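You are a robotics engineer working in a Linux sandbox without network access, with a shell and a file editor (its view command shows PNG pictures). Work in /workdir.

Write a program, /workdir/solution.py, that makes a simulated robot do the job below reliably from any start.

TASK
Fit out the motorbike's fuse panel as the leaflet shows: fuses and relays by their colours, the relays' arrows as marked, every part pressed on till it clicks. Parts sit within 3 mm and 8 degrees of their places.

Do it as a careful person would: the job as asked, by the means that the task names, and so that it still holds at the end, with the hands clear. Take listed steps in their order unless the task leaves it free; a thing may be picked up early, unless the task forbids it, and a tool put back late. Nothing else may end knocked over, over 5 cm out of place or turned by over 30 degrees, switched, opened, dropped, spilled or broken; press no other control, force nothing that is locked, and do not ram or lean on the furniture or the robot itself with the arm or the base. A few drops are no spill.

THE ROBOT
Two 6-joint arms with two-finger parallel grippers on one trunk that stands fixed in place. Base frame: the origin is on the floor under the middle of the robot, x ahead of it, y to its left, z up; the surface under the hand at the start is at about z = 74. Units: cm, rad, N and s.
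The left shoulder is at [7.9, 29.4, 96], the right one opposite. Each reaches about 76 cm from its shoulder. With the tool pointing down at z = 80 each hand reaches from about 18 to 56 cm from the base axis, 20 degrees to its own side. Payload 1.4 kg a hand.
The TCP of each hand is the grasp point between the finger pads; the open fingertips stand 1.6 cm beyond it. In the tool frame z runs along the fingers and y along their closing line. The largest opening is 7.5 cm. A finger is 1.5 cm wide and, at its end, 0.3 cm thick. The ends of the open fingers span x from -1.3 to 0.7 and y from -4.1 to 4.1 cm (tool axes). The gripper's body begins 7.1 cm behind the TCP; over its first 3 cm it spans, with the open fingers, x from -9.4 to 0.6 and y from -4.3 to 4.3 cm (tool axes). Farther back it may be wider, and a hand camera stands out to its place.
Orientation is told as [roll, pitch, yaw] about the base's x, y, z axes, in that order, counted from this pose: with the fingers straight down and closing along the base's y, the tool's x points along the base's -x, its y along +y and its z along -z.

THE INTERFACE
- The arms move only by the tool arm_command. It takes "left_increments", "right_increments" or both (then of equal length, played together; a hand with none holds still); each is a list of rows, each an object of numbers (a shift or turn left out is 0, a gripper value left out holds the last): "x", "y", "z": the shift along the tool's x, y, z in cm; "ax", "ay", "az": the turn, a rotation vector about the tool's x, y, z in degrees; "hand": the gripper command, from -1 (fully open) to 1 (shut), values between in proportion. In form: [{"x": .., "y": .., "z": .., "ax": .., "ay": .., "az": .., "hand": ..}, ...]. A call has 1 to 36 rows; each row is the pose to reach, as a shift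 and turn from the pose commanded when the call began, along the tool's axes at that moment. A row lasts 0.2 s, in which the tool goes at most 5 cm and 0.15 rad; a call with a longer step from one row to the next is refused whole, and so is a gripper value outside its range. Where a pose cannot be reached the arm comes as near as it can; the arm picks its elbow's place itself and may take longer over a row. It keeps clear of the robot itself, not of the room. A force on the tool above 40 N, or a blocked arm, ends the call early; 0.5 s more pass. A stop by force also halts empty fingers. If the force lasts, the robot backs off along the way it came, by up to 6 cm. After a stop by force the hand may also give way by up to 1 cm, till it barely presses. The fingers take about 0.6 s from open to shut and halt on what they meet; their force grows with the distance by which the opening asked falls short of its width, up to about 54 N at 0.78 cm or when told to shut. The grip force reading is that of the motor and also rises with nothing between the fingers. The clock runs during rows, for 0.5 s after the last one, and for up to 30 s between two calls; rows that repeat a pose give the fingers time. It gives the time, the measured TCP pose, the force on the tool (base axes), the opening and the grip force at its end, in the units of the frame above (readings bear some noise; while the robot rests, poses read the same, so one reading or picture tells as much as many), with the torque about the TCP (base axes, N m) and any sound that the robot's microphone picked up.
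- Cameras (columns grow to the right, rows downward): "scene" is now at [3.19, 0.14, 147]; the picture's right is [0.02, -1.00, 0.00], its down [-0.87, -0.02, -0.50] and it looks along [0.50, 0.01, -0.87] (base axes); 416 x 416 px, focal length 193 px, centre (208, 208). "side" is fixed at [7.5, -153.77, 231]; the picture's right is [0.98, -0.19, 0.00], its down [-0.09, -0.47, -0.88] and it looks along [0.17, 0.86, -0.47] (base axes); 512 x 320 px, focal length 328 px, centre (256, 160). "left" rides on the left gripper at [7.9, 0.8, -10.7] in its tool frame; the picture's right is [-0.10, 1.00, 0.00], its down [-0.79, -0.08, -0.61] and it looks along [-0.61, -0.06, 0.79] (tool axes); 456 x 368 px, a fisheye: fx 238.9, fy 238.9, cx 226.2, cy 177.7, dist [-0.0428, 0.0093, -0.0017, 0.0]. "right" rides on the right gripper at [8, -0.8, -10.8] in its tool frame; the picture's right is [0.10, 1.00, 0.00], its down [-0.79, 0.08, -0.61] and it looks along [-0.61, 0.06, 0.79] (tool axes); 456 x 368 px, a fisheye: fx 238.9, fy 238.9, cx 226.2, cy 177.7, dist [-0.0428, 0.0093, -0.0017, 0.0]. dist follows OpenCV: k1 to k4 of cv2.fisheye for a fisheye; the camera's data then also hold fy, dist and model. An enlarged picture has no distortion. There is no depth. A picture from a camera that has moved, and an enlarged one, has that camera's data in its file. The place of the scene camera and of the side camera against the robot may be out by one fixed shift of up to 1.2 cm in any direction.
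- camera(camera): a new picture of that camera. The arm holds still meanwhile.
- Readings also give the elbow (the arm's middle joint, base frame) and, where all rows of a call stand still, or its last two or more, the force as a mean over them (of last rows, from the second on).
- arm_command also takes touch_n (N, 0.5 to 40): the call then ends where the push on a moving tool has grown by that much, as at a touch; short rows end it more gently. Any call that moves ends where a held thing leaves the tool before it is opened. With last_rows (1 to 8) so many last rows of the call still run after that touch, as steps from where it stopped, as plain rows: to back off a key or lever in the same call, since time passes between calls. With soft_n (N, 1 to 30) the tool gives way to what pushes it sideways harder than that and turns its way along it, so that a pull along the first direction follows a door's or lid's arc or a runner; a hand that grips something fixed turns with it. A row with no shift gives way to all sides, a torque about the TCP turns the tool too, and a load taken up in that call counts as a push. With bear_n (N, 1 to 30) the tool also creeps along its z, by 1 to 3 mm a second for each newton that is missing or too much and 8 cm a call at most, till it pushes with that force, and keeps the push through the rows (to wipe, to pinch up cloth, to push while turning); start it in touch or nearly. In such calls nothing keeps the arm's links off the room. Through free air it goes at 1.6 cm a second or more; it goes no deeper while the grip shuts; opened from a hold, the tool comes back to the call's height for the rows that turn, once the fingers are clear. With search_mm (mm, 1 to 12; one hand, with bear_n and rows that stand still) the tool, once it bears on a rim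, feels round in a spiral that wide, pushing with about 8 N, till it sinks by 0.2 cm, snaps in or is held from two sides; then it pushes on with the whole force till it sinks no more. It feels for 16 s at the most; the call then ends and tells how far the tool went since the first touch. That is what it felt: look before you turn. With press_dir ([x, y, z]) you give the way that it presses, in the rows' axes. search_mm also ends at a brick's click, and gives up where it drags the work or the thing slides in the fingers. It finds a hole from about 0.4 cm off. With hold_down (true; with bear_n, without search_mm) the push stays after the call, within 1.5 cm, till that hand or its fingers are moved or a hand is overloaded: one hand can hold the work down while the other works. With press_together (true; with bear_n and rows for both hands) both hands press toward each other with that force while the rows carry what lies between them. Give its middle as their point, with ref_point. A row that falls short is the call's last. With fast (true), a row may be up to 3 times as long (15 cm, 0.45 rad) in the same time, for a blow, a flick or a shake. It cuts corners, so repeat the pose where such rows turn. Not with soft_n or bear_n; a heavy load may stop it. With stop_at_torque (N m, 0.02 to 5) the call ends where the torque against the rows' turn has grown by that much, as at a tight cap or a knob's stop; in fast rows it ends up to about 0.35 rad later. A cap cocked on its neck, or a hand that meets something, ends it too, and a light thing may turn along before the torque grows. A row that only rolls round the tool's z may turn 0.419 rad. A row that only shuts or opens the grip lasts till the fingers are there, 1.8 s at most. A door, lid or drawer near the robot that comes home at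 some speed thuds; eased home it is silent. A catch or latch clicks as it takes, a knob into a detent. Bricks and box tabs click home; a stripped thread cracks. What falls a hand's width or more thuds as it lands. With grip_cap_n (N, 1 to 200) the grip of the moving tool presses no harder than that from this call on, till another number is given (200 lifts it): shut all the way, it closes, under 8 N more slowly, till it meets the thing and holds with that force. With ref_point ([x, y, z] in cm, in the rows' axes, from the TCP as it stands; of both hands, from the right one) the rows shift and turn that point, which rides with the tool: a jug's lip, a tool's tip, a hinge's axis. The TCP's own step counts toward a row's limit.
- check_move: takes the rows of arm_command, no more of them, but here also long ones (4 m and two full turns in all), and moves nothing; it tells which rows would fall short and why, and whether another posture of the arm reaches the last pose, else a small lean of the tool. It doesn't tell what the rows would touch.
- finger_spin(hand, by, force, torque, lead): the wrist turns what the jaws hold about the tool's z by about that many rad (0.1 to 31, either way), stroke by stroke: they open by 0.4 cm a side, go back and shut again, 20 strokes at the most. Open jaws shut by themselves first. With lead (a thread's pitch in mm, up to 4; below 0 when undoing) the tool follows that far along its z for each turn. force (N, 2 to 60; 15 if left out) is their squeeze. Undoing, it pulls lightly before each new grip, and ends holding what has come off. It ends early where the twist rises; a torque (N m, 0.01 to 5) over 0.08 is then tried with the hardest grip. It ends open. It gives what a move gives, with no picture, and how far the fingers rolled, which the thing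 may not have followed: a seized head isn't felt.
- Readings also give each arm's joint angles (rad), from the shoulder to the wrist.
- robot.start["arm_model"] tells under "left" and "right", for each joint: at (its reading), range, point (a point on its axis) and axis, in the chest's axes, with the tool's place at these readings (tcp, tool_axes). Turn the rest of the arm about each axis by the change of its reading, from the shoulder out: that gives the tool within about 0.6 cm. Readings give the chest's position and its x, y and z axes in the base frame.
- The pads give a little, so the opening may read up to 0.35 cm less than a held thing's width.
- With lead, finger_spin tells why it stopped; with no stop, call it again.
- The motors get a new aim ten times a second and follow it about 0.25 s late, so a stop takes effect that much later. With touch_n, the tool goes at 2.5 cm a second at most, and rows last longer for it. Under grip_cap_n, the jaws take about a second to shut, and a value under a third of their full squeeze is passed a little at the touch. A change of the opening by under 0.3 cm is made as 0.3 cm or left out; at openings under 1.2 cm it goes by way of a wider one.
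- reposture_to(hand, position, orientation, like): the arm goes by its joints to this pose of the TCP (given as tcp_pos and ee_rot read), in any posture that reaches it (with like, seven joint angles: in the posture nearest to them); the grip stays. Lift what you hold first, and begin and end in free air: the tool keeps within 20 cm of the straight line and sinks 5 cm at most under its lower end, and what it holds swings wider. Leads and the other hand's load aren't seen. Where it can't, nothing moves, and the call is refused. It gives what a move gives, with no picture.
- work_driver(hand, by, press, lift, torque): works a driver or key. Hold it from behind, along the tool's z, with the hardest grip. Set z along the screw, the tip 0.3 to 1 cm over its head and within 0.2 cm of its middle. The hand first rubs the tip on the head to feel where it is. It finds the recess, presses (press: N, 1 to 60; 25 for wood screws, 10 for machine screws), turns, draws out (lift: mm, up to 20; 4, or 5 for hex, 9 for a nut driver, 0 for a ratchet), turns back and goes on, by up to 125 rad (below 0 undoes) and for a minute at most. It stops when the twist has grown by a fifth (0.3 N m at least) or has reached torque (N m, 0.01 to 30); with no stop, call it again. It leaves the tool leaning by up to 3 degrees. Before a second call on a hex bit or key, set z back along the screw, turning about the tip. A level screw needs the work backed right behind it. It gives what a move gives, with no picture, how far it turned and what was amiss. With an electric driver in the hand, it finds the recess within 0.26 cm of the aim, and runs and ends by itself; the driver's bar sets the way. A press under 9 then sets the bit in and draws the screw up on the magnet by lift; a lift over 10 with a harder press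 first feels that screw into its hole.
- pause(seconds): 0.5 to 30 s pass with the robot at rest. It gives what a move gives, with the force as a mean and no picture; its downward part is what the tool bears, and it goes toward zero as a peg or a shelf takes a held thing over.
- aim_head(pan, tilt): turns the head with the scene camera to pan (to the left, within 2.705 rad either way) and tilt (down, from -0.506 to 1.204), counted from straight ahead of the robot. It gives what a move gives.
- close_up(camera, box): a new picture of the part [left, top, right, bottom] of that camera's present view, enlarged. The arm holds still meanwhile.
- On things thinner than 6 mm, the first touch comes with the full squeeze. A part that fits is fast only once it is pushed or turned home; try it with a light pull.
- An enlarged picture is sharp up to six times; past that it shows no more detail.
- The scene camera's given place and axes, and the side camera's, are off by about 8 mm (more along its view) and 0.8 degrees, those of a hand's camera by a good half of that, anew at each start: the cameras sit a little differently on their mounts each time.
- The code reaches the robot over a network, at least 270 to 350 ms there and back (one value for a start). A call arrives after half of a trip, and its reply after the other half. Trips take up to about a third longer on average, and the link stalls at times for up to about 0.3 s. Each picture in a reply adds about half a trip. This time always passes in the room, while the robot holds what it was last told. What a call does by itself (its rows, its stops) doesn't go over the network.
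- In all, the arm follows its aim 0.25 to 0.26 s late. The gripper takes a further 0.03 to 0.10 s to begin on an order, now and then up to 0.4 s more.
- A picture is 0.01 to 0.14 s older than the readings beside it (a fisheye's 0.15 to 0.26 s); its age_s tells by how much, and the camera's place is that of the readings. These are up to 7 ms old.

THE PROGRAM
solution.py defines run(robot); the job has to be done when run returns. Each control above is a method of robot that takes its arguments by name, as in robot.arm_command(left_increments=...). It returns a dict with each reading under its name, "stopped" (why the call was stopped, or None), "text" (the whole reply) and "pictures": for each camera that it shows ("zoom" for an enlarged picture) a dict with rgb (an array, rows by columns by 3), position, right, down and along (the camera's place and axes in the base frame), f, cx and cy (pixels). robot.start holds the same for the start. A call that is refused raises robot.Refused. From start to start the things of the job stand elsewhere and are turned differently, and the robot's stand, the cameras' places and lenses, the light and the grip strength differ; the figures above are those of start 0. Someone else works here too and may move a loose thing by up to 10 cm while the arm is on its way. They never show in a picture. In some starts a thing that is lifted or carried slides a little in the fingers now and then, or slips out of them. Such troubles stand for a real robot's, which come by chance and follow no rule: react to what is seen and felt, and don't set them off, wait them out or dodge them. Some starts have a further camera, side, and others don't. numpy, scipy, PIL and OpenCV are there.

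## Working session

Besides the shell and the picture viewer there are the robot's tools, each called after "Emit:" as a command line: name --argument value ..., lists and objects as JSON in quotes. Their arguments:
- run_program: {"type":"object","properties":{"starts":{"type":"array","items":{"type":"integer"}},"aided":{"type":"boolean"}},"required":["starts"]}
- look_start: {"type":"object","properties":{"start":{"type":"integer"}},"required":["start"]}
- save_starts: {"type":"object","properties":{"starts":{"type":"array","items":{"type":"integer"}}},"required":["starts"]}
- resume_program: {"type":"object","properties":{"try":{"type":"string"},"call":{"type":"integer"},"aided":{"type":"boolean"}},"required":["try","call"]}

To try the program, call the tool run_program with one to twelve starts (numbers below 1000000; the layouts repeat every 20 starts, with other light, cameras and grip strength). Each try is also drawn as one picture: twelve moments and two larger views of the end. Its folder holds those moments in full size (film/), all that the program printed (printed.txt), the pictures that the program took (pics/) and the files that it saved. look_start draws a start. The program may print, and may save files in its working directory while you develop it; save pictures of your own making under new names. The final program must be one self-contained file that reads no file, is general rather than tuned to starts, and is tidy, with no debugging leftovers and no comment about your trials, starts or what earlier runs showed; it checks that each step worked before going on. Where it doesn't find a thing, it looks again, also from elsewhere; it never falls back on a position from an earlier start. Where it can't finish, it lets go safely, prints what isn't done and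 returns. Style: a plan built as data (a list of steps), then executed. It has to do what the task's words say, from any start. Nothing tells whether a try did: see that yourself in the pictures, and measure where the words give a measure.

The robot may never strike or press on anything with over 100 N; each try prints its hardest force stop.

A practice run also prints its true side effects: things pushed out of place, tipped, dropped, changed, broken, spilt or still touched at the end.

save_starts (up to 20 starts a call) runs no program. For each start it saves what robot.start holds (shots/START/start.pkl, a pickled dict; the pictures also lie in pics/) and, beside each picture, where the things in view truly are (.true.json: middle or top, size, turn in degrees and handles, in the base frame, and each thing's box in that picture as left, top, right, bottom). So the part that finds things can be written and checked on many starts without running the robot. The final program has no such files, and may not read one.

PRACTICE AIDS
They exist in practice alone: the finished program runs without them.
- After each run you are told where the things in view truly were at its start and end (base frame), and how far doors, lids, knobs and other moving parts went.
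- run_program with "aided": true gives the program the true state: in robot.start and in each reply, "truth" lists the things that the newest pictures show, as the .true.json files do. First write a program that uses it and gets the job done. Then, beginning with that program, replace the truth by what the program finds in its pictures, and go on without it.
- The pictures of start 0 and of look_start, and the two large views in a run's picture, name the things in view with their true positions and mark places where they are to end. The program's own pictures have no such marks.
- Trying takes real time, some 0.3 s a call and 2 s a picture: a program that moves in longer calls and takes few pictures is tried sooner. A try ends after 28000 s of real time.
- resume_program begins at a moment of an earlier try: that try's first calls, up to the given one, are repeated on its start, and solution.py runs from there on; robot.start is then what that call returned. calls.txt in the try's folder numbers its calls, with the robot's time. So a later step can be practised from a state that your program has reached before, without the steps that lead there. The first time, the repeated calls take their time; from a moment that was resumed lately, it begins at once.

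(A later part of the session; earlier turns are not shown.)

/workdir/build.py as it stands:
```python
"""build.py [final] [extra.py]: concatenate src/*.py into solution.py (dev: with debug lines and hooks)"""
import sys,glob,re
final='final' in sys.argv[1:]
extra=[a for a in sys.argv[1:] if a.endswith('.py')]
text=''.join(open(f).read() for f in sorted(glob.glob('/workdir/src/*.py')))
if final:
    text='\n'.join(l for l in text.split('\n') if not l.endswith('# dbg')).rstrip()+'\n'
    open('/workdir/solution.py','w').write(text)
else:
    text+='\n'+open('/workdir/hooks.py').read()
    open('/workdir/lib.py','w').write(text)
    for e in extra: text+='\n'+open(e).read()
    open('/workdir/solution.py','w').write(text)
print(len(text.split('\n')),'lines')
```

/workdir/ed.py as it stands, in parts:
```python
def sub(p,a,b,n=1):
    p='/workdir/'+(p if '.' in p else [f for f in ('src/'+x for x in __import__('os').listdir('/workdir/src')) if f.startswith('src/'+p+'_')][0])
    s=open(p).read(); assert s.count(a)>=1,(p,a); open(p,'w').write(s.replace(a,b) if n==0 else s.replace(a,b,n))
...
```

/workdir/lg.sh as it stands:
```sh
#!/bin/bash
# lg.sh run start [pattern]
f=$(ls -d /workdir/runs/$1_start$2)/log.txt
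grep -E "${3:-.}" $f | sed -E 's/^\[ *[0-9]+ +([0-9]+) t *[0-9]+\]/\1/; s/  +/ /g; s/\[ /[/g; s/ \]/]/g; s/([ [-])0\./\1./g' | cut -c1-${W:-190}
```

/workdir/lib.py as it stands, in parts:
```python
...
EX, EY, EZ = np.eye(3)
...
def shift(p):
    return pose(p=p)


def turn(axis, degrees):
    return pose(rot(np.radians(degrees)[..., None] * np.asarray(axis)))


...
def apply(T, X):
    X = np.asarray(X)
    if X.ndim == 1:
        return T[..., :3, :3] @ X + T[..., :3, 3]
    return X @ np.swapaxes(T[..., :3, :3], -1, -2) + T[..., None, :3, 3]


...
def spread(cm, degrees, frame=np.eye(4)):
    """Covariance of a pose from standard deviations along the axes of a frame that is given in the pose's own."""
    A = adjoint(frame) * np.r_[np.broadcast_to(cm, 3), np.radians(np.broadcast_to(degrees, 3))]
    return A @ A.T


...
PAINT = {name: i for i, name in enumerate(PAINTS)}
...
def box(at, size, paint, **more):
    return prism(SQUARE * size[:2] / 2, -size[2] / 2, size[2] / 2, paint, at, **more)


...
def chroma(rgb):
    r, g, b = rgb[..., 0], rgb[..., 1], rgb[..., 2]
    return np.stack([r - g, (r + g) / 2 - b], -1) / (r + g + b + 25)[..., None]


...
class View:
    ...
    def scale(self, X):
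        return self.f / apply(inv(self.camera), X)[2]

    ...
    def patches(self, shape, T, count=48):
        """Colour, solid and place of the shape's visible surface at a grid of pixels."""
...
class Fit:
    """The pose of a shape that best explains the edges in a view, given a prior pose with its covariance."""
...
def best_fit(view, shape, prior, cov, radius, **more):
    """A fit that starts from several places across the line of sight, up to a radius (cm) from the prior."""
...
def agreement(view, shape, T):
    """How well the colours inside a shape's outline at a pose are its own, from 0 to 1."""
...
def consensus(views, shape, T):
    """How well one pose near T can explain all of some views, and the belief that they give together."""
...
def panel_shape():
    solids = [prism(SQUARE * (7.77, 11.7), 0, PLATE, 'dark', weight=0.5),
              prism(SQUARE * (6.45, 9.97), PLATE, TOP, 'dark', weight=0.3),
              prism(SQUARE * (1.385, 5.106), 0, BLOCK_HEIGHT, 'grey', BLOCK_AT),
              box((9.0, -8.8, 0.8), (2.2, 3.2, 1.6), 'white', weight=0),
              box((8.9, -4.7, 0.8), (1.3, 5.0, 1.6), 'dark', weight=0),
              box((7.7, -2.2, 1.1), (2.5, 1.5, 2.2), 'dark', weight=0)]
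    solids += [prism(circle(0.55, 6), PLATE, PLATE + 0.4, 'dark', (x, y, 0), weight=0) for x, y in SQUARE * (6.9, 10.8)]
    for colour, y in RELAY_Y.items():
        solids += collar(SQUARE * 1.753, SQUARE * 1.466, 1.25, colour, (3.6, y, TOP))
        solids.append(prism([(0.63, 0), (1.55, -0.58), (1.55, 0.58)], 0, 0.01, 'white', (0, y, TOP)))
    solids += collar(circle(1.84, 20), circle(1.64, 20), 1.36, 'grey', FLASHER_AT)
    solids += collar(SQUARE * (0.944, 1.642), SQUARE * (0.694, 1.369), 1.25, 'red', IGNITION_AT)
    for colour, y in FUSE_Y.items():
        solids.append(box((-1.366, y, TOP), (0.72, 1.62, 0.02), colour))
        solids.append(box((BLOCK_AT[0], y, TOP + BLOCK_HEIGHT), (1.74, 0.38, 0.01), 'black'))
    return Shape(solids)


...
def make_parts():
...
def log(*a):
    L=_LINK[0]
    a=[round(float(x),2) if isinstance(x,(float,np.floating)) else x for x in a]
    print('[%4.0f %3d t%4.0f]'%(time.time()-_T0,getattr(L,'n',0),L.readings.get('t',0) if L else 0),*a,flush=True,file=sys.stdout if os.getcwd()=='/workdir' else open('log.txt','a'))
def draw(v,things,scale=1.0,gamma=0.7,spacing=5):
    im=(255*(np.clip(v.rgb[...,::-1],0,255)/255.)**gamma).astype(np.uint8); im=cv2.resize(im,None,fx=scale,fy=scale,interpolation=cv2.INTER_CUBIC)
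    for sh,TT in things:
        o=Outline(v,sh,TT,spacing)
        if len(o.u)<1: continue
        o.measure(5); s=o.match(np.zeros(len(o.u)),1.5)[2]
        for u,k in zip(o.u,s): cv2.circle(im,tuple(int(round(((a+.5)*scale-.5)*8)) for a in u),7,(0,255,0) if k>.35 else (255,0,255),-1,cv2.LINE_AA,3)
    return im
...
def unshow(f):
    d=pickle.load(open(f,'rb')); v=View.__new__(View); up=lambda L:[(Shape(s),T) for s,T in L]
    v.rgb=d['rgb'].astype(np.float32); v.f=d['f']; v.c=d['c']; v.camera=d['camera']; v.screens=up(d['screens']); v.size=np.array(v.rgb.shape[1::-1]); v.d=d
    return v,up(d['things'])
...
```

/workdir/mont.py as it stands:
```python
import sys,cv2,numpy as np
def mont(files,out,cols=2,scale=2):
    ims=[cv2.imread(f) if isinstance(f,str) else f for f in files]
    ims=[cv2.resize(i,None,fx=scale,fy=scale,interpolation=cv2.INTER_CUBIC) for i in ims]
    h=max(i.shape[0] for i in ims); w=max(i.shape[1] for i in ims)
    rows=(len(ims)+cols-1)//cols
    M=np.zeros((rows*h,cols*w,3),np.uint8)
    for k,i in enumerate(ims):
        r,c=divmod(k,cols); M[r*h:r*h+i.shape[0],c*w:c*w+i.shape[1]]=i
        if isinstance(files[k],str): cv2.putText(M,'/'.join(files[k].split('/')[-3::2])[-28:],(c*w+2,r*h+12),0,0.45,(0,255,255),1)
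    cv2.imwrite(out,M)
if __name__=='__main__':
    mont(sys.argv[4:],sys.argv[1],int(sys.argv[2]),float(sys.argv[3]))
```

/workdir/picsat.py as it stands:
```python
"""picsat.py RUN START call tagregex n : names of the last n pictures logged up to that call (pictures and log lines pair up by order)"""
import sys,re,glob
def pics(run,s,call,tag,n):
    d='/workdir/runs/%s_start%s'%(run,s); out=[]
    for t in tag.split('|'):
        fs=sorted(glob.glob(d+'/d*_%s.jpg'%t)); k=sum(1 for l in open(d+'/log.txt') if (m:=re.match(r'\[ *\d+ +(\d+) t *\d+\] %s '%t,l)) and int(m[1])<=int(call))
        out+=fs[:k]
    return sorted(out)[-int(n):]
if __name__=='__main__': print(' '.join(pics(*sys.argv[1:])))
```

View /tmp/m.png

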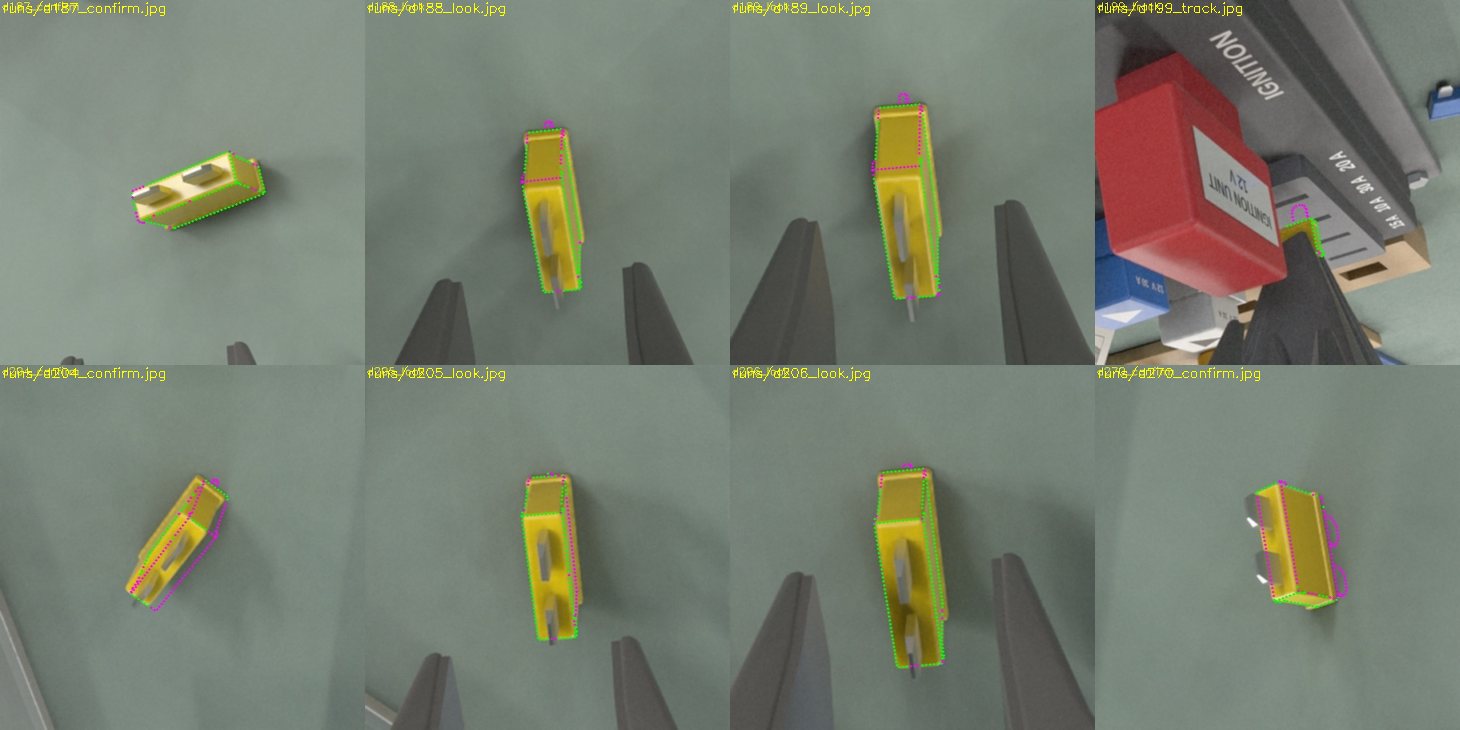

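```bash
cd /workdir && cat > t_flip.py <<'E'
from lib import *
import glob
for f in ['039_start48/d185_examine','039_start48/d187_confirm','039_start48/d188_look','039_start48/d189_look','039_start44/d202_examine','039_start44/d204_confirm','039_start44/d205_look','039_start44/d268_examine','039_start44/d270_confirm']:
    try: v,th=unshow('runs/'+f+'.pkl')
    except Exception as e: print(f,e); continue
    sh,T=th[0]
    out=[]
    for name,F in (('asis',np.eye(4)),('flip',shift(0.625*EZ)@turn(EX,180)@shift(-0.625*EZ))):
        fit=best_fit(v,sh,T@F,spread(0.3,5,shift(sh.middle)),0.4)
        rgb,solid,_=v.patches(sh,fit.T); p=sh.paint[solid]
        out.append('%s %.2f len %d agr %.2f (metal n %d chroma %.2f) ev %d z %.2f up %.2f'%(name,fit.score,fit.length,agreement(v,sh,fit.T),(p==PAINT['metal']).sum(),np.median(norm(chroma(rgb[p==PAINT['metal']]),axis=1)) if (p==PAINT['metal']).any() else 0,fit.evidence,apply(fit.T,sh.middle)[2],fit.T[2,2]))
        cv2.imwrite('/tmp/fl_%s_%s.png'%(f[-12:].replace('/','_'),name),draw(v,[(sh,fit.T)]))
    print(f,' | '.join(out))
E
ls runs/039_start44 | grep -E "d(20[0-4]|26[5-9]).*jpg"; python3 t_flip.py; W=200 ./lg.sh 039 48 "identify|leaning" | awk '$1>=565 && $1<=582'
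```

```text
d200_check.jpg
d201_survey.jpg
d202_examine.jpg
d203_neighbours.jpg
d204_confirm.jpg
d265_tips.jpg
d266_track.jpg
d267_track.jpg
d268_survey.jpg
d269_examine.jpg
039_start48/d185_examine asis 0.83 len 483 agr 0.97 (metal n 0 chroma 0.00) ev 257 z 1.34 up 0.99 | flip 0.78 len 700 agr 0.91 (metal n 68 chroma 0.11) ev 334 z 1.19 up -1.00
039_start48/d187_confirm asis 0.73 len 515 agr 0.93 (metal n 0 chroma 0.00) ev 223 z 0.31 up 1.00 | flip 0.63 len 882 agr 0.84 (metal n 83 chroma 0.16) ev 291 z 1.40 up -1.00
039_start48/d188_look asis 0.69 len 652 agr 0.96 (metal n 13 chroma 0.05) ev 251 z 0.40 up 1.00 | flip 0.59 len 1111 agr 0.90 (metal n 136 chroma 0.10) ev 327 z 1.23 up -1.00
039_start48/d189_look asis 0.64 len 772 agr 0.96 (metal n 8 chroma 0.05) ev 262 z 0.28 up 1.00 | flip 0.60 len 1316 agr 0.90 (metal n 151 chroma 0.08) ev 391 z 1.21 up -1.00
039_start44/d202_examine asis 0.71 len 347 agr 0.90 (metal n 0 chroma 0.00) ev 141 z 1.17 up 0.98 | flip 0.69 len 866 agr 0.94 (metal n 99 chroma 0.07) ev 339 z 1.45 up -1.00
039_start44/d204_confirm asis 0.72 len 542 agr 0.98 (metal n 5 chroma 0.05) ev 230 z 0.39 up 1.00 | flip 0.58 len 942 agr 0.89 (metal n 71 chroma 0.12) ev 266 z 1.26 up -1.00
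039_start44/d205_look asis 0.68 len 638 agr 0.96 (metal n 0 chroma 0.00) ev 239 z 0.36 up 1.00 | flip 0.54 len 1151 agr 0.86 (metal n 134 chroma 0.19) ev 274 z 1.30 up -1.00
039_start44/d268_examine [Errno 2] No such file or directory: 'runs/039_start44/d268_examine.pkl'
039_start44/d270_confirm asis 0.66 len 616 agr 1.00 (metal n 86 chroma 0.05) ev 220 z 0.69 up 1.00 | flip 0.71 len 844 agr 0.85 (metal n 296 chroma 0.15) ev 345 z 1.42 up -1.00
577 identify yellow fuse .82 [.14 -.07 .99]
578 identify green fuse .46 [-.53 -.85 .02]
581 identify yellow fuse .68 [-.01 .07 1.]
```

```bash
cd /workdir && cat > t_flip2.py <<'E'
from lib import *
import glob,sys
parts=make_parts()
def which(sh):
    for p in parts.values():
        if len(p.shape.points)==len(sh.points) and np.allclose(p.shape.points,sh.points) and p.shape.paint[0]==sh.paint[0]: return p
def ev(views,shape,T):
    s,b=consensus(views,shape,T); c=shift(shape.middle)
    fits=[Fit(v,shape,b.T,spread(0.08,0.6,c),min(0.3*shape.span,1.0)*v.scale(apply(b.T,shape.middle))) for v in views]
    return s,sum(f.evidence for f in fits),sum((f.score*agreement(v,shape,f.T)-0.3)*f.length for f,v in zip(fits,views)),apply(b.T,shape.middle)[2]
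for d in sorted(glob.glob('runs/%s_start*'%sys.argv[1])):
    fs=sorted(glob.glob(d+'/d*_examine.pkl')+glob.glob(d+'/d*_confirm.pkl')); groups=[]
    for f in fs:
        if 'examine' in f: groups.append([f])
        elif groups: groups[-1].append(f)
    for g in groups:
        if len(g)<2: continue
        vs=[unshow(f) for f in g]; sh,T=vs[-1][1][0]; p=which(sh); views=[v for v,_ in vs]
        if not p.thin and len(sys.argv)<3: continue
        c=shift(sh.high[2]/2*EZ)
        a=ev(views,sh,T); b=ev(views,sh,T@c@turn(EX,180)@inv(c))
        print(g[-1][5:-12],p.name,'up %.1f'%T[2,2],'asis %.2f %4d %4d z%.2f'%a,'| flip %.2f %4d %4d z%.2f'%b,'<<<<' if b[1]>0.85*a[1] else '',flush=True)
E
python3 t_flip2.py 039 all > /tmp/flip039.txt; grep -c . /tmp/flip039.txt; grep "<<<<" /tmp/flip039.txt; awk '{print}' /tmp/flip039.txt | grep fuse | head -12
```

```text
139
039_start44/d204 yellow fuse up 1.0 asis 0.69  365  343 z0.39 | flip 0.58  591  499 z1.27 <<<<
039_start44/d270 yellow fuse up 1.0 asis 0.62  316  308 z0.54 | flip 0.61  619  479 z1.41 <<<<
039_start44/d283 yellow fuse up 1.0 asis 0.60  336  309 z0.42 | flip 0.56  540  449 z1.21 <<<<
039_start48/d187 yellow fuse up 1.0 asis 0.69  358  327 z0.49 | flip 0.60  565  449 z1.17 <<<<
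039_start50/d103 flasher can up 0.1 asis 0.28   -9  -88 z4.98 | flip 0.27   67  -82 z6.63 <<<<
039_start50/d138 flasher can up 0.9 asis 0.17 -511 -572 z3.06 | flip 0.14 -434 -589 z3.97 <<<<
039_start40/d142 yellow fuse up -0.0 asis 0.86  781  777 z0.52 | flip 0.59  404  391 z0.54 
039_start40/d168 green fuse up 0.0 asis 0.74  650  647 z0.52 | flip 0.49  295  281 z0.51 
039_start40/d193 red fuse up 0.0 asis 0.83  774  772 z0.60 | flip 0.53  360  337 z0.57 
039_start40/d218 blue fuse up 0.0 asis 0.63  523  512 z0.31 | flip 0.41  203  160 z0.21 
039_start41/d145 yellow fuse up 0.0 asis 0.82  810  802 z0.37 | flip 0.49  266  256 z0.33 
039_start41/d171 green fuse up -0.0 asis 0.78  766  764 z0.44 | flip 0.51  311  308 z0.43 
039_start41/d197 red fuse up 0.0 asis 0.82  736  733 z0.47 | flip 0.54  334  326 z0.46 
039_start41/d203 red fuse up -0.0 asis 0.79  730  729 z0.48 | flip 0.49  274  268 z0.45 
039_start41/d210 red fuse up 0.0 asis 0.84  844  834 z0.57 | flip 0.46  259  212 z0.64 
039_start41/d236 blue fuse up -0.4 asis 0.82  839  838 z0.80 | flip 0.54  348  329 z0.47 
039_start41/d243 blue fuse up 0.0 asis 0.80  734  732 z0.19 | flip 0.51  318  315 z0.16 
039_start42/d170 yellow fuse up 0.0 asis 0.86  807  804 z0.62 | flip 0.51  372  313 z0.64 
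```

```bash
cd /workdir && W=240 ./lg.sh 039 42 "TROUBLE|SEATED|chain|settled|shut|look |confirm|STOP|TEXT|awk|resting|FAILED" | awk '$1>=525 && $1<=700' | cut -c1-230; echo; W=240 ./lg.sh 039 50 "TROUBLE|SEATED|chain|settled|shut|look |confirm|STOP|TEXT|awk|resting|FAILED" | awk '$1>=335 && $1<=540' | cut -c1-230
```

```text
526 chain yellow fuse inf [] []
526 chain yellow fuse 5.4 [('left', [.0, 1.0, -.1], [-1.0, .0, .0], [.0, .3, .9]), ('right', [.6, .0, .8], [.0, 1.0, .0], [1.0, .0, -.2]), ('left', [.1, .0, -1.0], [.0, -1.0, .0], [.3, -.0, .9])] [1.2, 1.4]
543 settled [.02 -.05 .06 .29 -.07 .14] [-.1 -.8 .7]
544 shut right .0 .5 [.2 .9 .2]
544 TROUBLE the right hand missed the yellow fuse
547 chain yellow fuse inf [] []
547 chain yellow fuse 5.44 [('left', [.0, 1.0, -.1], [-1.0, .0, .0], [.0, .2, .9]), ('right', [.7, .0, .8], [.0, 1.0, .0], [1.1, .0, -.2]), ('left', [.1, .0, -1.0], [.0, -1.0, .0], [.3, -.0, .9])] [1.6, 1.5]
565 settled [-.02 . .03 .17 -.01 .18] [-.6 1.1 1.]
566 shut right .0 .5 [-.2 -.1 .2]
566 TROUBLE the right hand missed the yellow fuse
569 chain yellow fuse inf [] []
569 chain yellow fuse 5.34 [('left', [.0, 1.0, -.1], [-1.0, .0, .0], [.0, .3, .9]), ('right', [.7, .0, .8], [.0, 1.0, .0], [1.1, .0, -.2]), ('left', [.1, .0, -1.0], [.0, -1.0, .0], [.2, -.0, .9])] [1.4, 1.4]
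587 settled [-.01 -.04 -.01 .12 -.13 -.13] [.3 . .4]
588 shut right .0 .5 [-2.2 -3.3 .2]
588 TROUBLE the right hand missed the yellow fuse
591 chain yellow fuse inf [] []
591 chain yellow fuse 5.43 [('left', [.0, 1.0, -.1], [-1.0, .0, .0], [.0, .3, .9]), ('right', [.6, .0, .8], [.0, 1.0, .0], [.9, .0, -.2]), ('left', [.1, .0, -1.0], [.0, -1.0, .0], [.3, -.0, .9])] [1.2, 1.4]
614 settled [-.07 -.07 .05 .2 .02 -.37] [-.3 -.4 1.]
615 shut right .0 .5 [-.1 -.7 .1]
615 TROUBLE the right hand missed the yellow fuse
618 chain yellow fuse inf [] []
618 chain yellow fuse 5.43 [('left', [.0, 1.0, -.1], [-1.0, .0, .0], [.0, .3, .9]), ('right', [.7, .0, .8], [.0, 1.0, .0], [1.1, .0, -.2]), ('left', [.1, .0, -1.0], [.0, -1.0, .0], [.1, -.0, .9])] [1.5, 1.4]
640 settled [-.01 -.06 .09 .2 -.14 .21] [-1.7 -.5 -.5]
641 shut right .38 .5 [-1.5 -3.3 .2]
645 chain yellow fuse 3.16 [('right', [.6, .0, .8], [.0, 1.0, .0], [1.1, .0, -.2]), ('left', [.2, .0, -1.0], [.0, 1.0, .0], [-.6, .0, .8])] [1.3]
645 chain yellow fuse 6.38 [('left', [.9, .0, -.3], [.0, -1.0, .0], [.6, -.0, -.5]), ('right', [-.4, .0, -.9], [.0, -1.0, .0], [.4, -.0, .7])] [1.3]
645 chain yellow fuse 6.05 [('left', [1.0, .0, -.2], [.0, -1.0, .0], [.7, -.0, -.4]), ('right', [-.4, .0, -.9], [.0, -1.0, .0], [.6, -.0, .8])] [1.3]
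645 chain yellow fuse 6.04 [('left', [1.0, .0, -.3], [.0, -1.0, .0], [.7, -.0, -.4]), ('right', [-.4, .0, -.9], [.0, -1.0, .0], [.5, -.0, .8])] [1.4]
645 chain yellow fuse 9.64 [('left', [.8, .0, -.6], [.0, 1.0, .0], [.4, .0, .6])] []
645 chain yellow fuse 4.9 [('right', [1.0, .0, .2], [.0, -1.0, .0], [1.1, -.0, .1]), ('left', [.2, .0, -1.0], [.0, -1.0, .0], [.1, -.0, 1.0])] [1.5]
645 resting yellow fuse [7.42 7.42 8.37 12.32 8.18] [-.1 1. . -11.8 -9.32 1.73] .78
659 confirm yellow fuse [.75 .75] [-12.08 -9.05 1.31] [-.12 .99 -.01]
659 chain yellow fuse 6.26 [('left', [1.0, .0, -.3], [.0, -1.0, .0], [.5, -.0, -.4]), ('right', [-.4, .0, -.9], [.0, -1.0, .0], [.5, -.0, .8])] [1.3]
663 look yellow fuse .57 662 .99 [-12.13 -9.11 1.31] [-. .06 -.05 -.25 .45 -1.11]
667 look yellow fuse .55 783 .99 [-12.13 -9.16 1.26] [.05 . -.05 -.77 -.21 -.7]
675 settled [.19 -.01 .39 -.02 .23 -.13] [-2.5 2.9 5.3]
676 shut left .41 .5 [.9 -.8 5.4]
678 chain yellow fuse 5.01 [('left', [1.0, .0, -.3], [.0, -1.0, .0], [.8, .0, -.4]), ('right', [-.4, .0, -.9], [.0, -1.0, .0], [.5, -.0, .8])] [1.8]
696 settled [.07 .02 .04 -.22 .01 .15] [.1 .4 .5]
697 shut right .4 .5 [.4 -.3 .8]

344 confirm flasher can [.32 .39] [-3.62 .64 5.51] [-.99 -.01 .15]
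347 confirm flasher can [.29 .31 .27] [-3.61 .55 5.35] [-.99 -.01 .14]
347 chain flasher can 7.75 [('right', [-.9, .4, .0], [.0, .0, 1.0], [-.5, .0, 1.3]), ('left', [.2, .0, 1.0], [.0, 1.0, .0], [.6, .0, 2.7]), ('right', [.0, -.4, -.9], [1.0, .0, .0], [-.0, -.1, 2.2])] [1.2, 1.2]
350 look flasher can .35 987 .83 [-3.31 .38 4.92] [-.36 -.18 -.36 .02 -.42 .58]
356 look flasher can .3 1051 .85 [-3.25 .37 4.71] [-.19 -.02 -.08 -.34 -.62 .]
360 settled [-.07 -.08 .1 -.01 -.11 .09] [1.2 .6 1.7]
361 shut right 2.83 4.71 [-4.7 -2.6 .2]
361 TROUBLE the right hand missed the flasher can
372 confirm flasher can [.22 .13] [-3.91 1.71 4.77] [. -.99 .17]
375 confirm flasher can [.05 .2 .27] [-3.16 2.36 5.57] [-1. .01 -.04]
375 TROUBLE the flasher can is not where it was seen
395 confirm flasher can [.28 .23] [-3.98 6.88 6.39] [-.03 .97 .24]
398 confirm flasher can [.24 .2 .29] [-4.85 6.6 5.7] [-.64 -.12 .76]
398 TROUBLE the flasher can is not where it was seen
418 confirm flasher can [.29 .37] [-3.82 6.03 7.52] [-. .92 .4]
421 confirm flasher can [.28 .26 .26] [-3.92 6.5 6.52] [-1. . .03]
421 TROUBLE the flasher can is not where it was seen
440 confirm flasher can [. .19] [-8.08 -6.48 5.59] [.96 .15 .23]
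443 confirm flasher can [. .19 .] [-8.16 -6.52 5.44] [.96 .14 .23]
443 TROUBLE the flasher can is not where it was seen
465 confirm flasher can [.15 .24] [-6.19 -5.39 5.46] [-.2 .08 .98]
468 confirm flasher can [.13 .11 .16] [-7.22 -6.1 3.16] [.16 -.36 .92]
468 TROUBLE the flasher can is not where it was seen
491 confirm flasher can [.15 .03] [-4.67 -8.7 6.55] [.02 .98 .19]
494 confirm flasher can [.12 . .2] [-6.85 -8.63 8.21] [.47 -.03 .88]
494 TROUBLE the flasher can is not where it was seen
517 confirm flasher can [.7 .7] [8.31 -7.59 3.1] [-.03 -1. .]
517 chain flasher can 7.76 [('right', [-.4, .9, .0], [.0, .0, -1.0], [-.3, .5, 1.3]), ('left', [.0, -.2, 1.0], [1.0, .0, .0], [-.0, -.5, 2.5]), ('right', [-.3, .0, -.9], [.0, -1.0, .0], [-.2, .0, 2.2])] [1.2, 1.2]
520 look flasher can .82 649 1.0 [8.2 -7.87 2.9] [.1 .21 .29 .25 .07 .23]
526 look flasher can .85 693 1.0 [8.28 -7.77 3.08] [-.08 -.18 -.11 .02 .32 .26]
532 settled [-.08 .05 .03 .01 . .01] [-5. -2.1 -.2]
533 shut right 4.6 4.71 [-4.8 -2.2 -.1]
535 chain flasher can 5.59 [('right', [-.4, .9, .0], [.0, .0, -1.0], [-.3, .6, 1.3]), ('left', [-.5, -.9, .1], [-.9, .5, .0], [-.7, -1.2, 2.5]), ('right', [.3, -.2, -.9], [.5, .9, .0], [.1, -.1, 2.2])] [1.2, 1.2]
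```

```bash
cd /workdir && W=240 ./lg.sh 039 42 "TROUBLE|SEATED|chain|settled|shut|look |confirm|STOP|TEXT|awk|resting|FAILED|track" | awk '$1>=495 && $1<=544' | cut -c1-230; W=200 ./lg.sh 039 50 "spot flasher|identify flasher" | head -40; ls runs/039_start50/*survey.jpg | head -12 | tr '\n' ' '; python3 mont.py /tmp/m.png 4 0.8 $(python3 picsat.py 039 42 544 "tips|track" 2) $(python3 picsat.py 039 42 546 "track" 1) $(python3 picsat.py 039 42 644 "track" 1)  $(python3 picsat.py 039 44 785 "tips|track" 2) $(python3 picsat.py 039 44 833 "tips|track" 2)
```

```text
495 TEXT arm_command heard: snap
501 SEATED ignition unit
511 confirm yellow fuse [.87 .86] [-14.95 26.3 .61] [.81 -.59 .01]
511 chain yellow fuse 12.0 [('left', [.3, 1.0, .0], [.0, .0, -1.0], [.5, .2, .3]), ('right', [.0, -1.0, -.1], [-1.0, .0, .0], [.0, .1, .5]), ('left', [-.3, .0, -1.0], [.0, -1.0, .0], [.1, -.0, .8])] [1.9, 2.3]
511 chain yellow fuse 5.89 [('left', [.0, 1.0, .0], [-1.0, .0, .0], [.0, .3, .9]), ('right', [.7, .0, .8], [.0, 1.0, .0], [1.2, .0, -.2]), ('left', [.1, .0, -1.0], [.0, -1.0, .0], [.3, -.0, .9])] [1.4, 1.6]
514 look yellow fuse .81 1061 .99 [-14.88 26.39 .6] [-.11 .01 . -.45 -.15 -.44]
518 look yellow fuse .74 1217 .99 [-14.96 26.45 .54] [-.01 .05 -.1 -.01 -.3 .32]
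523 settled [.01 -.03 .11 -.12 -. .04] [-1.4 -.3 6.4]
524 shut left 1.75 1.87 [-1.6 -1.1 6.4]
526 track yellow fuse .67 852 [-.01 .04 . .44 .09 .06]
526 chain yellow fuse inf [] []
526 chain yellow fuse 5.4 [('left', [.0, 1.0, -.1], [-1.0, .0, .0], [.0, .3, .9]), ('right', [.6, .0, .8], [.0, 1.0, .0], [1.0, .0, -.2]), ('left', [.1, .0, -1.0], [.0, -1.0, .0], [.3, -.0, .9])] [1.2, 1.4]
528 track yellow fuse .7 846 [. .02 . -.07 -.16 .14]
532 track yellow fuse .67 978 [-.02 .47 -.12 -.56 .15 2.07]
535 track yellow fuse .59 1167 [-.01 .17 -.08 1.04 -.07 1.08]
538 track yellow fuse .62 1180 [-.01 .1 -.2 -.63 1.23 .17]
543 settled [.02 -.05 .06 .29 -.07 .14] [-.1 -.8 .7]
544 shut right .0 .5 [.2 .9 .2]
544 TROUBLE the right hand missed the yellow fuse
9 spot flasher can .5 None
9 spot flasher can .12 None
71 spot flasher can .5 None
71 spot flasher can .12 None
100 spot flasher can .5 None
100 spot flasher can .12 None
188 spot flasher can .5 None
188 spot flasher can .12 None
241 spot flasher can .5 None
241 spot flasher can .12 None
328 spot flasher can .12 None
328 spot flasher can .12 None
331 spot flasher can .15 None
334 spot flasher can .15 None
338 spot flasher can .18 [-6.9 .27 4.92]
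341 identify flasher can .36 [-.51 .25 .82]
344 identify flasher can .36 [.97 . -.26]
347 identify flasher can .47 [-1. -.01 -.01]
369 identify flasher can .21 [-.14 . -.99]
372 identify flasher can .36 [-. .96 -.27]
375 identify flasher can .41 [-1. .02 -.02]
378 spot flasher can .12 None
378 spot flasher can .12 None
381 spot flasher can .15 None
384 spot flasher can .15 None
388 spot flasher can .34 [-5.61 6.33 5.87]
392 identify flasher can .25 [.18 -.53 -.83]
395 identify flasher can .41 [.98 .01 -.2]
398 identify flasher can .36 [-.97 -.01 -.26]
401 spot flasher can .12 None
401 spot flasher can .12 None
404 spot flasher can .15 None
407 spot flasher can .15 None
411 spot flasher can .37 [-5.58 5.44 6.05]
415 identify flasher can .43 [. 1. -.02]
418 identify flasher can .35 [.01 -.08 1.]
421 identify flasher can .34 [-.83 -.36 .42]
424 spot flasher can .12 None
424 spot flasher can .12 None
427 spot flasher can .15 None
runs/039_start50/d002_survey.jpg runs/039_start50/d023_survey.jpg runs/039_start50/d030_survey.jpg runs/039_start50/d056_survey.jpg runs/039_start50/d071_survey.jpg runs/039_start50/d097_survey.jpg runs/039_start50/d106_survey.jpg runs/039_start50/d110_survey.jpg runs/039_start50/d117_survey.jpg runs/039_start50/d124_survey.jpg runs/039_start50/d131_survey.jpg runs/039_start50/d139_survey.jpg 
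```

View /tmp/m.png

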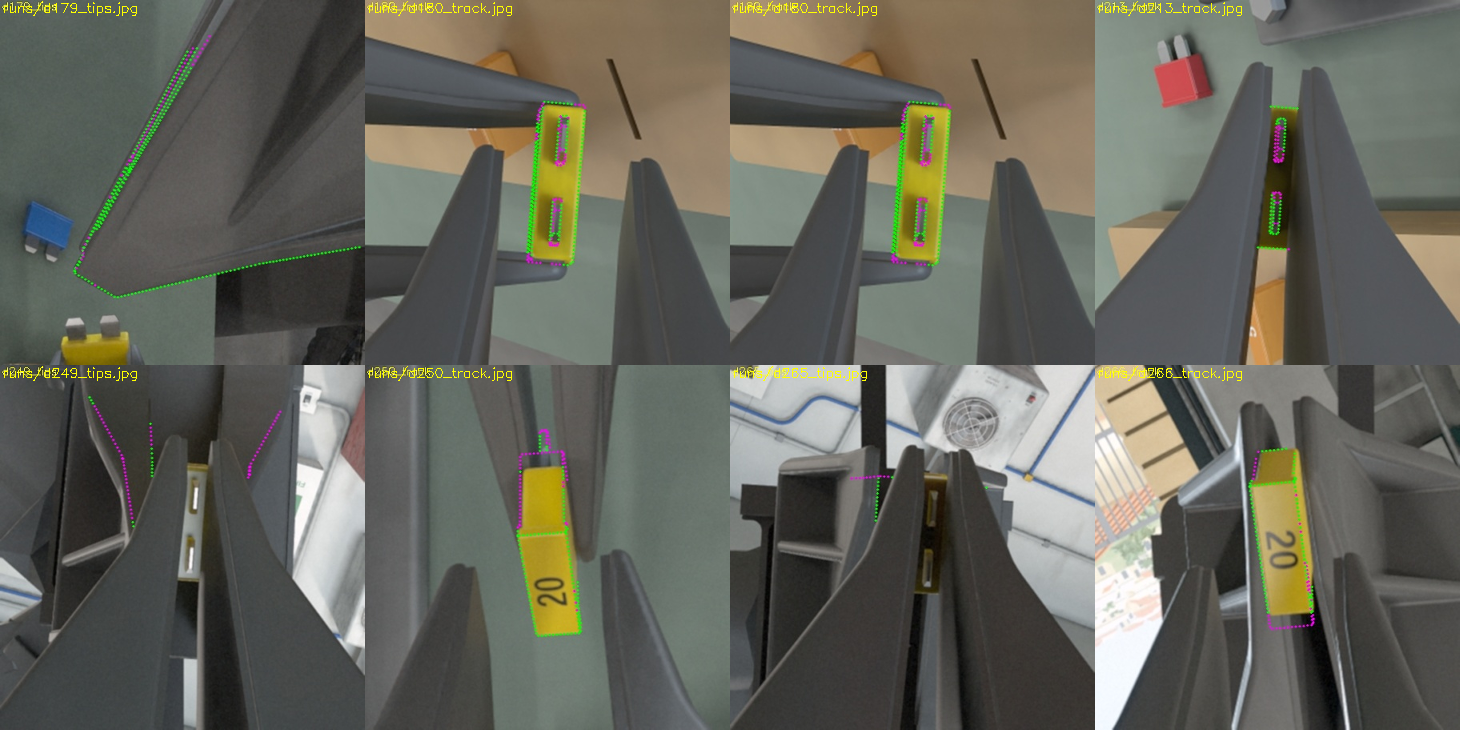

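```bash
cd /workdir && ls runs/039_start50/*search.jpg | head -8 | tr '\n' ' '; python3 - <<'E'
import cv2,glob,numpy as np
from mont import mont
a=cv2.imread('runs/039_start50/d097_survey.jpg'); print(a.shape)
fs=sorted(glob.glob('runs/039_start50/*search.jpg'))
mont(fs[:3]+fs[-3:],'/tmp/s.png',3,0.9)
s=cv2.imread('/tmp/s.png'); a=cv2.resize(a,None,fx=s.shape[1]/a.shape[1],fy=s.shape[1]/a.shape[1])
cv2.imwrite('/tmp/m.png',np.vstack([a,s]))
E
```

```text
runs/039_start50/d098_search.jpg runs/039_start50/d099_search.jpg runs/039_start50/d100_search.jpg runs/039_start50/d111_search.jpg runs/039_start50/d112_search.jpg runs/039_start50/d113_search.jpg runs/039_start50/d118_search.jpg runs/039_start50/d119_search.jpg (416, 702, 3)
```

View /tmp/m.png

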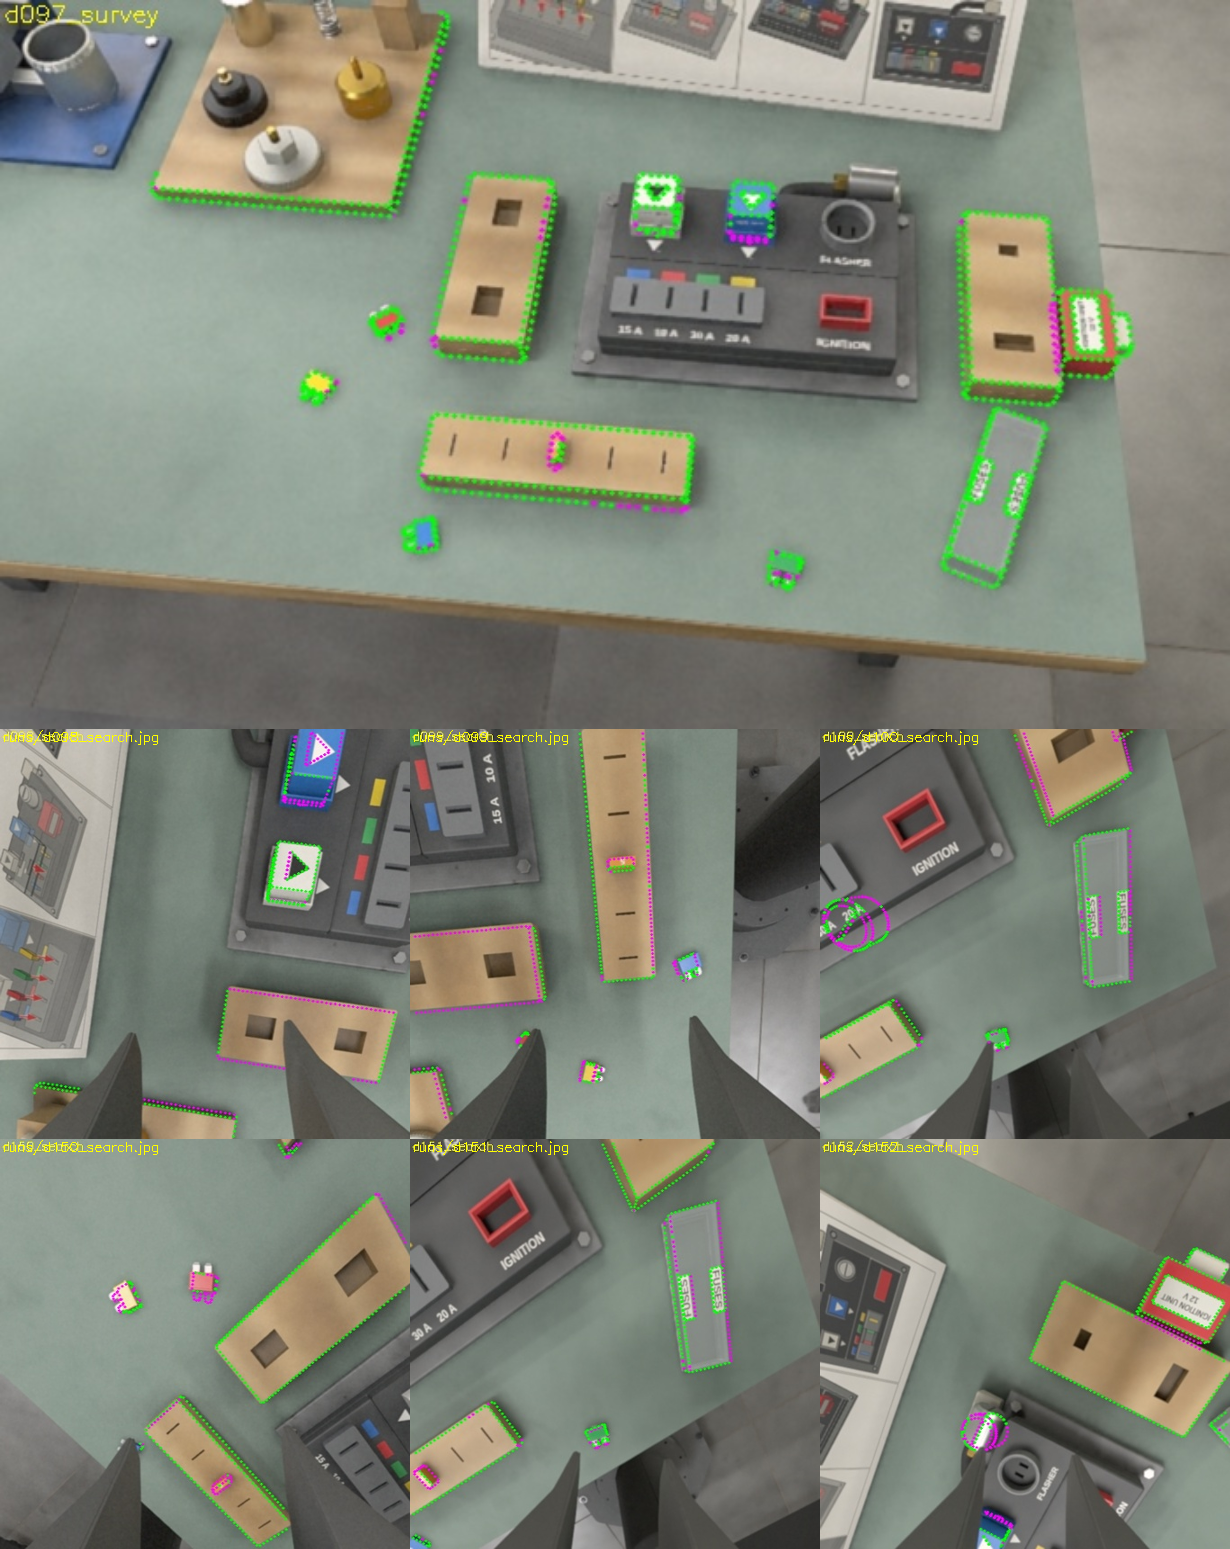

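```bash
cd /workdir && cat t_survey.py; python3 - <<'E'
import glob,re,collections
sc=collections.defaultdict(list); sp=collections.defaultdict(list)
for f in sorted(glob.glob('runs/031_start*/log.txt')+glob.glob('runs/039_start*/log.txt')):
    last=None
    for l in open(f):
        m=re.search(r'confirm (.*?) \[([^\]]*)\]',l)
        if m: last=(m[1],max(map(float,m[2].split())))
        if last and ' shut ' in l:
            a=l.split(' shut ')[1].split(); ok=abs(float(a[1])-float(a[2]))<0.4
            sc[last[0].split()[-1]].append((last[1],ok)); last=None
for k,v in sc.items(): print(k,len(v),[('%.2f'%s)+('' if ok else '!') for s,ok in sorted(v)[:12]])
E
```

```text
from lib import *
import lib,sys,glob
from mont import mont
lib.VERBOSE='-v' in sys.argv
quiet='-q' in sys.argv
if quiet: lib.log=lambda *a:0
names={'white relay':'white relay','blue relay':'blue relay','flasher can':'flasher can','ignition unit':'red ignition unit','lid':'clear fuse lid',**{c+' fuse':c+' blade fuse' for c in FUSE_Y}}
ims=[]
for f in [a for a in sys.argv[1:] if a[0]!='-']:
    s=int(re.search(r'start(\d+)',f).group(1)); v,_=unshow(f)
    b=Surveyor.__new__(Surveyor); b.parts=make_parts(); b.fixtures={}
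    class A:
        def things(s): return []
    t=true_parts(b,s)
    from truth import truth
    P=np.array([*np.array(truth(s%20)['fuse stand']['centre'][:2])+(14.3,-11.6),74])
    b.arms=[A(),A()]; b.ground=[(TABLE,np.eye(4)),(SHELF,shift(-P)),(PANEL,np.eye(4))]
    b.park=lambda *a:0; b.overview=lambda X:v; b.gains=1
    t0=time.time(); b.survey()
    print(s,'%.0fs'%(time.time()-t0),len(b.fixtures),' '.join('%s:%s'%(k[:8],'--' if not p.belief else '%.1f'%norm(p.middle-t[names[k]]['at']) if names[k] in t else '?') for k,p in b.parts.items()))
    c=chroma(v.rgb); print('table',np.median(c,(0,1))*100)
    ims.append(draw(v,b.things()[3:],spacing=4))
mont(ims,'/tmp/m.png',2,1)
relay 52 ['0.56', '0.56', '0.58', '0.58', '0.59', '0.60', '0.61', '0.62', '0.62', '0.62', '0.63', '0.63']
can 29 ['0.31!', '0.59', '0.61', '0.61', '0.63', '0.64', '0.64', '0.64', '0.65', '0.66', '0.67', '0.67']
unit 25 ['0.77', '0.78', '0.79', '0.79', '0.79', '0.79', '0.80', '0.80', '0.81', '0.82', '0.82', '0.82']
fuse 128 ['0.51', '0.58', '0.59', '0.61', '0.62', '0.64', '0.64', '0.64', '0.66', '0.67', '0.70', '0.71']
lid 24 ['0.62', '0.62', '0.63', '0.63', '0.64', '0.65', '0.65', '0.67', '0.67', '0.67', '0.67', '0.67']
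```

```bash
cd /workdir && cp -r src src_039 && cat ed.py && wc -w /tmp/sv.txt && ls runs/039_start*/d002_survey.pkl > /tmp/sv39.txt && python3 t_survey.py -v runs/039_start50/d002_survey.pkl 2>&1 | grep -E "flasher|^50" | cut -c1-200; python3 - <<'E'
from ed import *
sub('d',"box((9.0, -8.8, 0.8), (2.2, 3.2, 1.6), 'white', weight=0)","box((9.0, -8.8, 0.8), (2.2, 3.2, 1.6), 'dark', weight=0)")
E
python3 build.py; python3 t_survey.py -v runs/039_start50/d002_survey.pkl 2>&1 | grep -E "flasher|^50" | cut -c1-200
```

```text
def sub(p,a,b,n=1):
    p='/workdir/'+(p if '.' in p else [f for f in ('src/'+x for x in __import__('os').listdir('/workdir/src')) if f.startswith('src/'+p+'_')][0])
    s=open(p).read(); assert s.count(a)>=1,(p,a); open(p,'w').write(s.replace(a,b) if n==0 else s.replace(a,b,n))
def between(p,a,b,new):
    p='/workdir/'+(p if '.' in p else [f for f in ('src/'+x for x in __import__('os').listdir('/workdir/src')) if f.startswith('src/'+p+'_')][0])
    s=open(p).read(); i=s.index(a); j=s.index(b,i) if b else len(s); open(p,'w').write(s[:i]+new+s[j:])
20 /tmp/sv.txt
[   3   0 t   0] fixture flasher stand 0.73 [  0.06 -18.09   0.02  -0.04  -0.03  -0.13]
[  15   0 t   0]   place flasher can [10.99 -8.37  1.5 ] 0.08 0.1 [-0.14  0.99 -0.07]
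[  16   0 t   0]   place flasher can [-6.52 -6.39  5.14] 0.07 0.09 [ 0.1  -0.05  0.99]
[  18   0 t   0] spot flasher can 0.5 None
[  19   0 t   0]   place flasher can [10.99 -8.37  1.5 ] 0.08 0.1 [-0.14  0.99 -0.07]
[  20   0 t   0]   place flasher can [-6.52 -6.39  5.14] 0.07 0.09 [ 0.1  -0.05  0.99]
[  23   0 t   0] spot flasher can 0.12 None
50 21s 5 white re:0.4 blue rel:0.2 yellow f:0.3 green fu:0.3 red fuse:? blue fus:0.3 flasher :-- ignition:0.3 lid:0.5
2206 lines
[   3   0 t   0] fixture flasher stand 0.73 [  0.06 -18.09   0.02  -0.04  -0.03  -0.13]
[  15   0 t   0]   place flasher can [10.82 -8.38  1.5 ] 0.3 0.2 [-0.15  0.99 -0.08]
[  16   0 t   0]   place flasher can [-6.52 -6.39  5.14] 0.07 0.09 [ 0.1  -0.05  0.99]
[  18   0 t   0] spot flasher can 0.5 None
[  19   0 t   0]   place flasher can [10.82 -8.38  1.5 ] 0.3 0.2 [-0.15  0.99 -0.08]
[  20   0 t   0]   place flasher can [-6.52 -6.39  5.14] 0.07 0.09 [ 0.1  -0.05  0.99]
[  22   0 t   0] spot flasher can 0.3 [ 8.09 -8.89  2.94]
50 21s 5 white re:0.4 blue rel:0.2 yellow f:0.3 green fu:0.3 red fuse:? blue fus:0.3 flasher :1.4 ignition:0.3 lid:0.5
```

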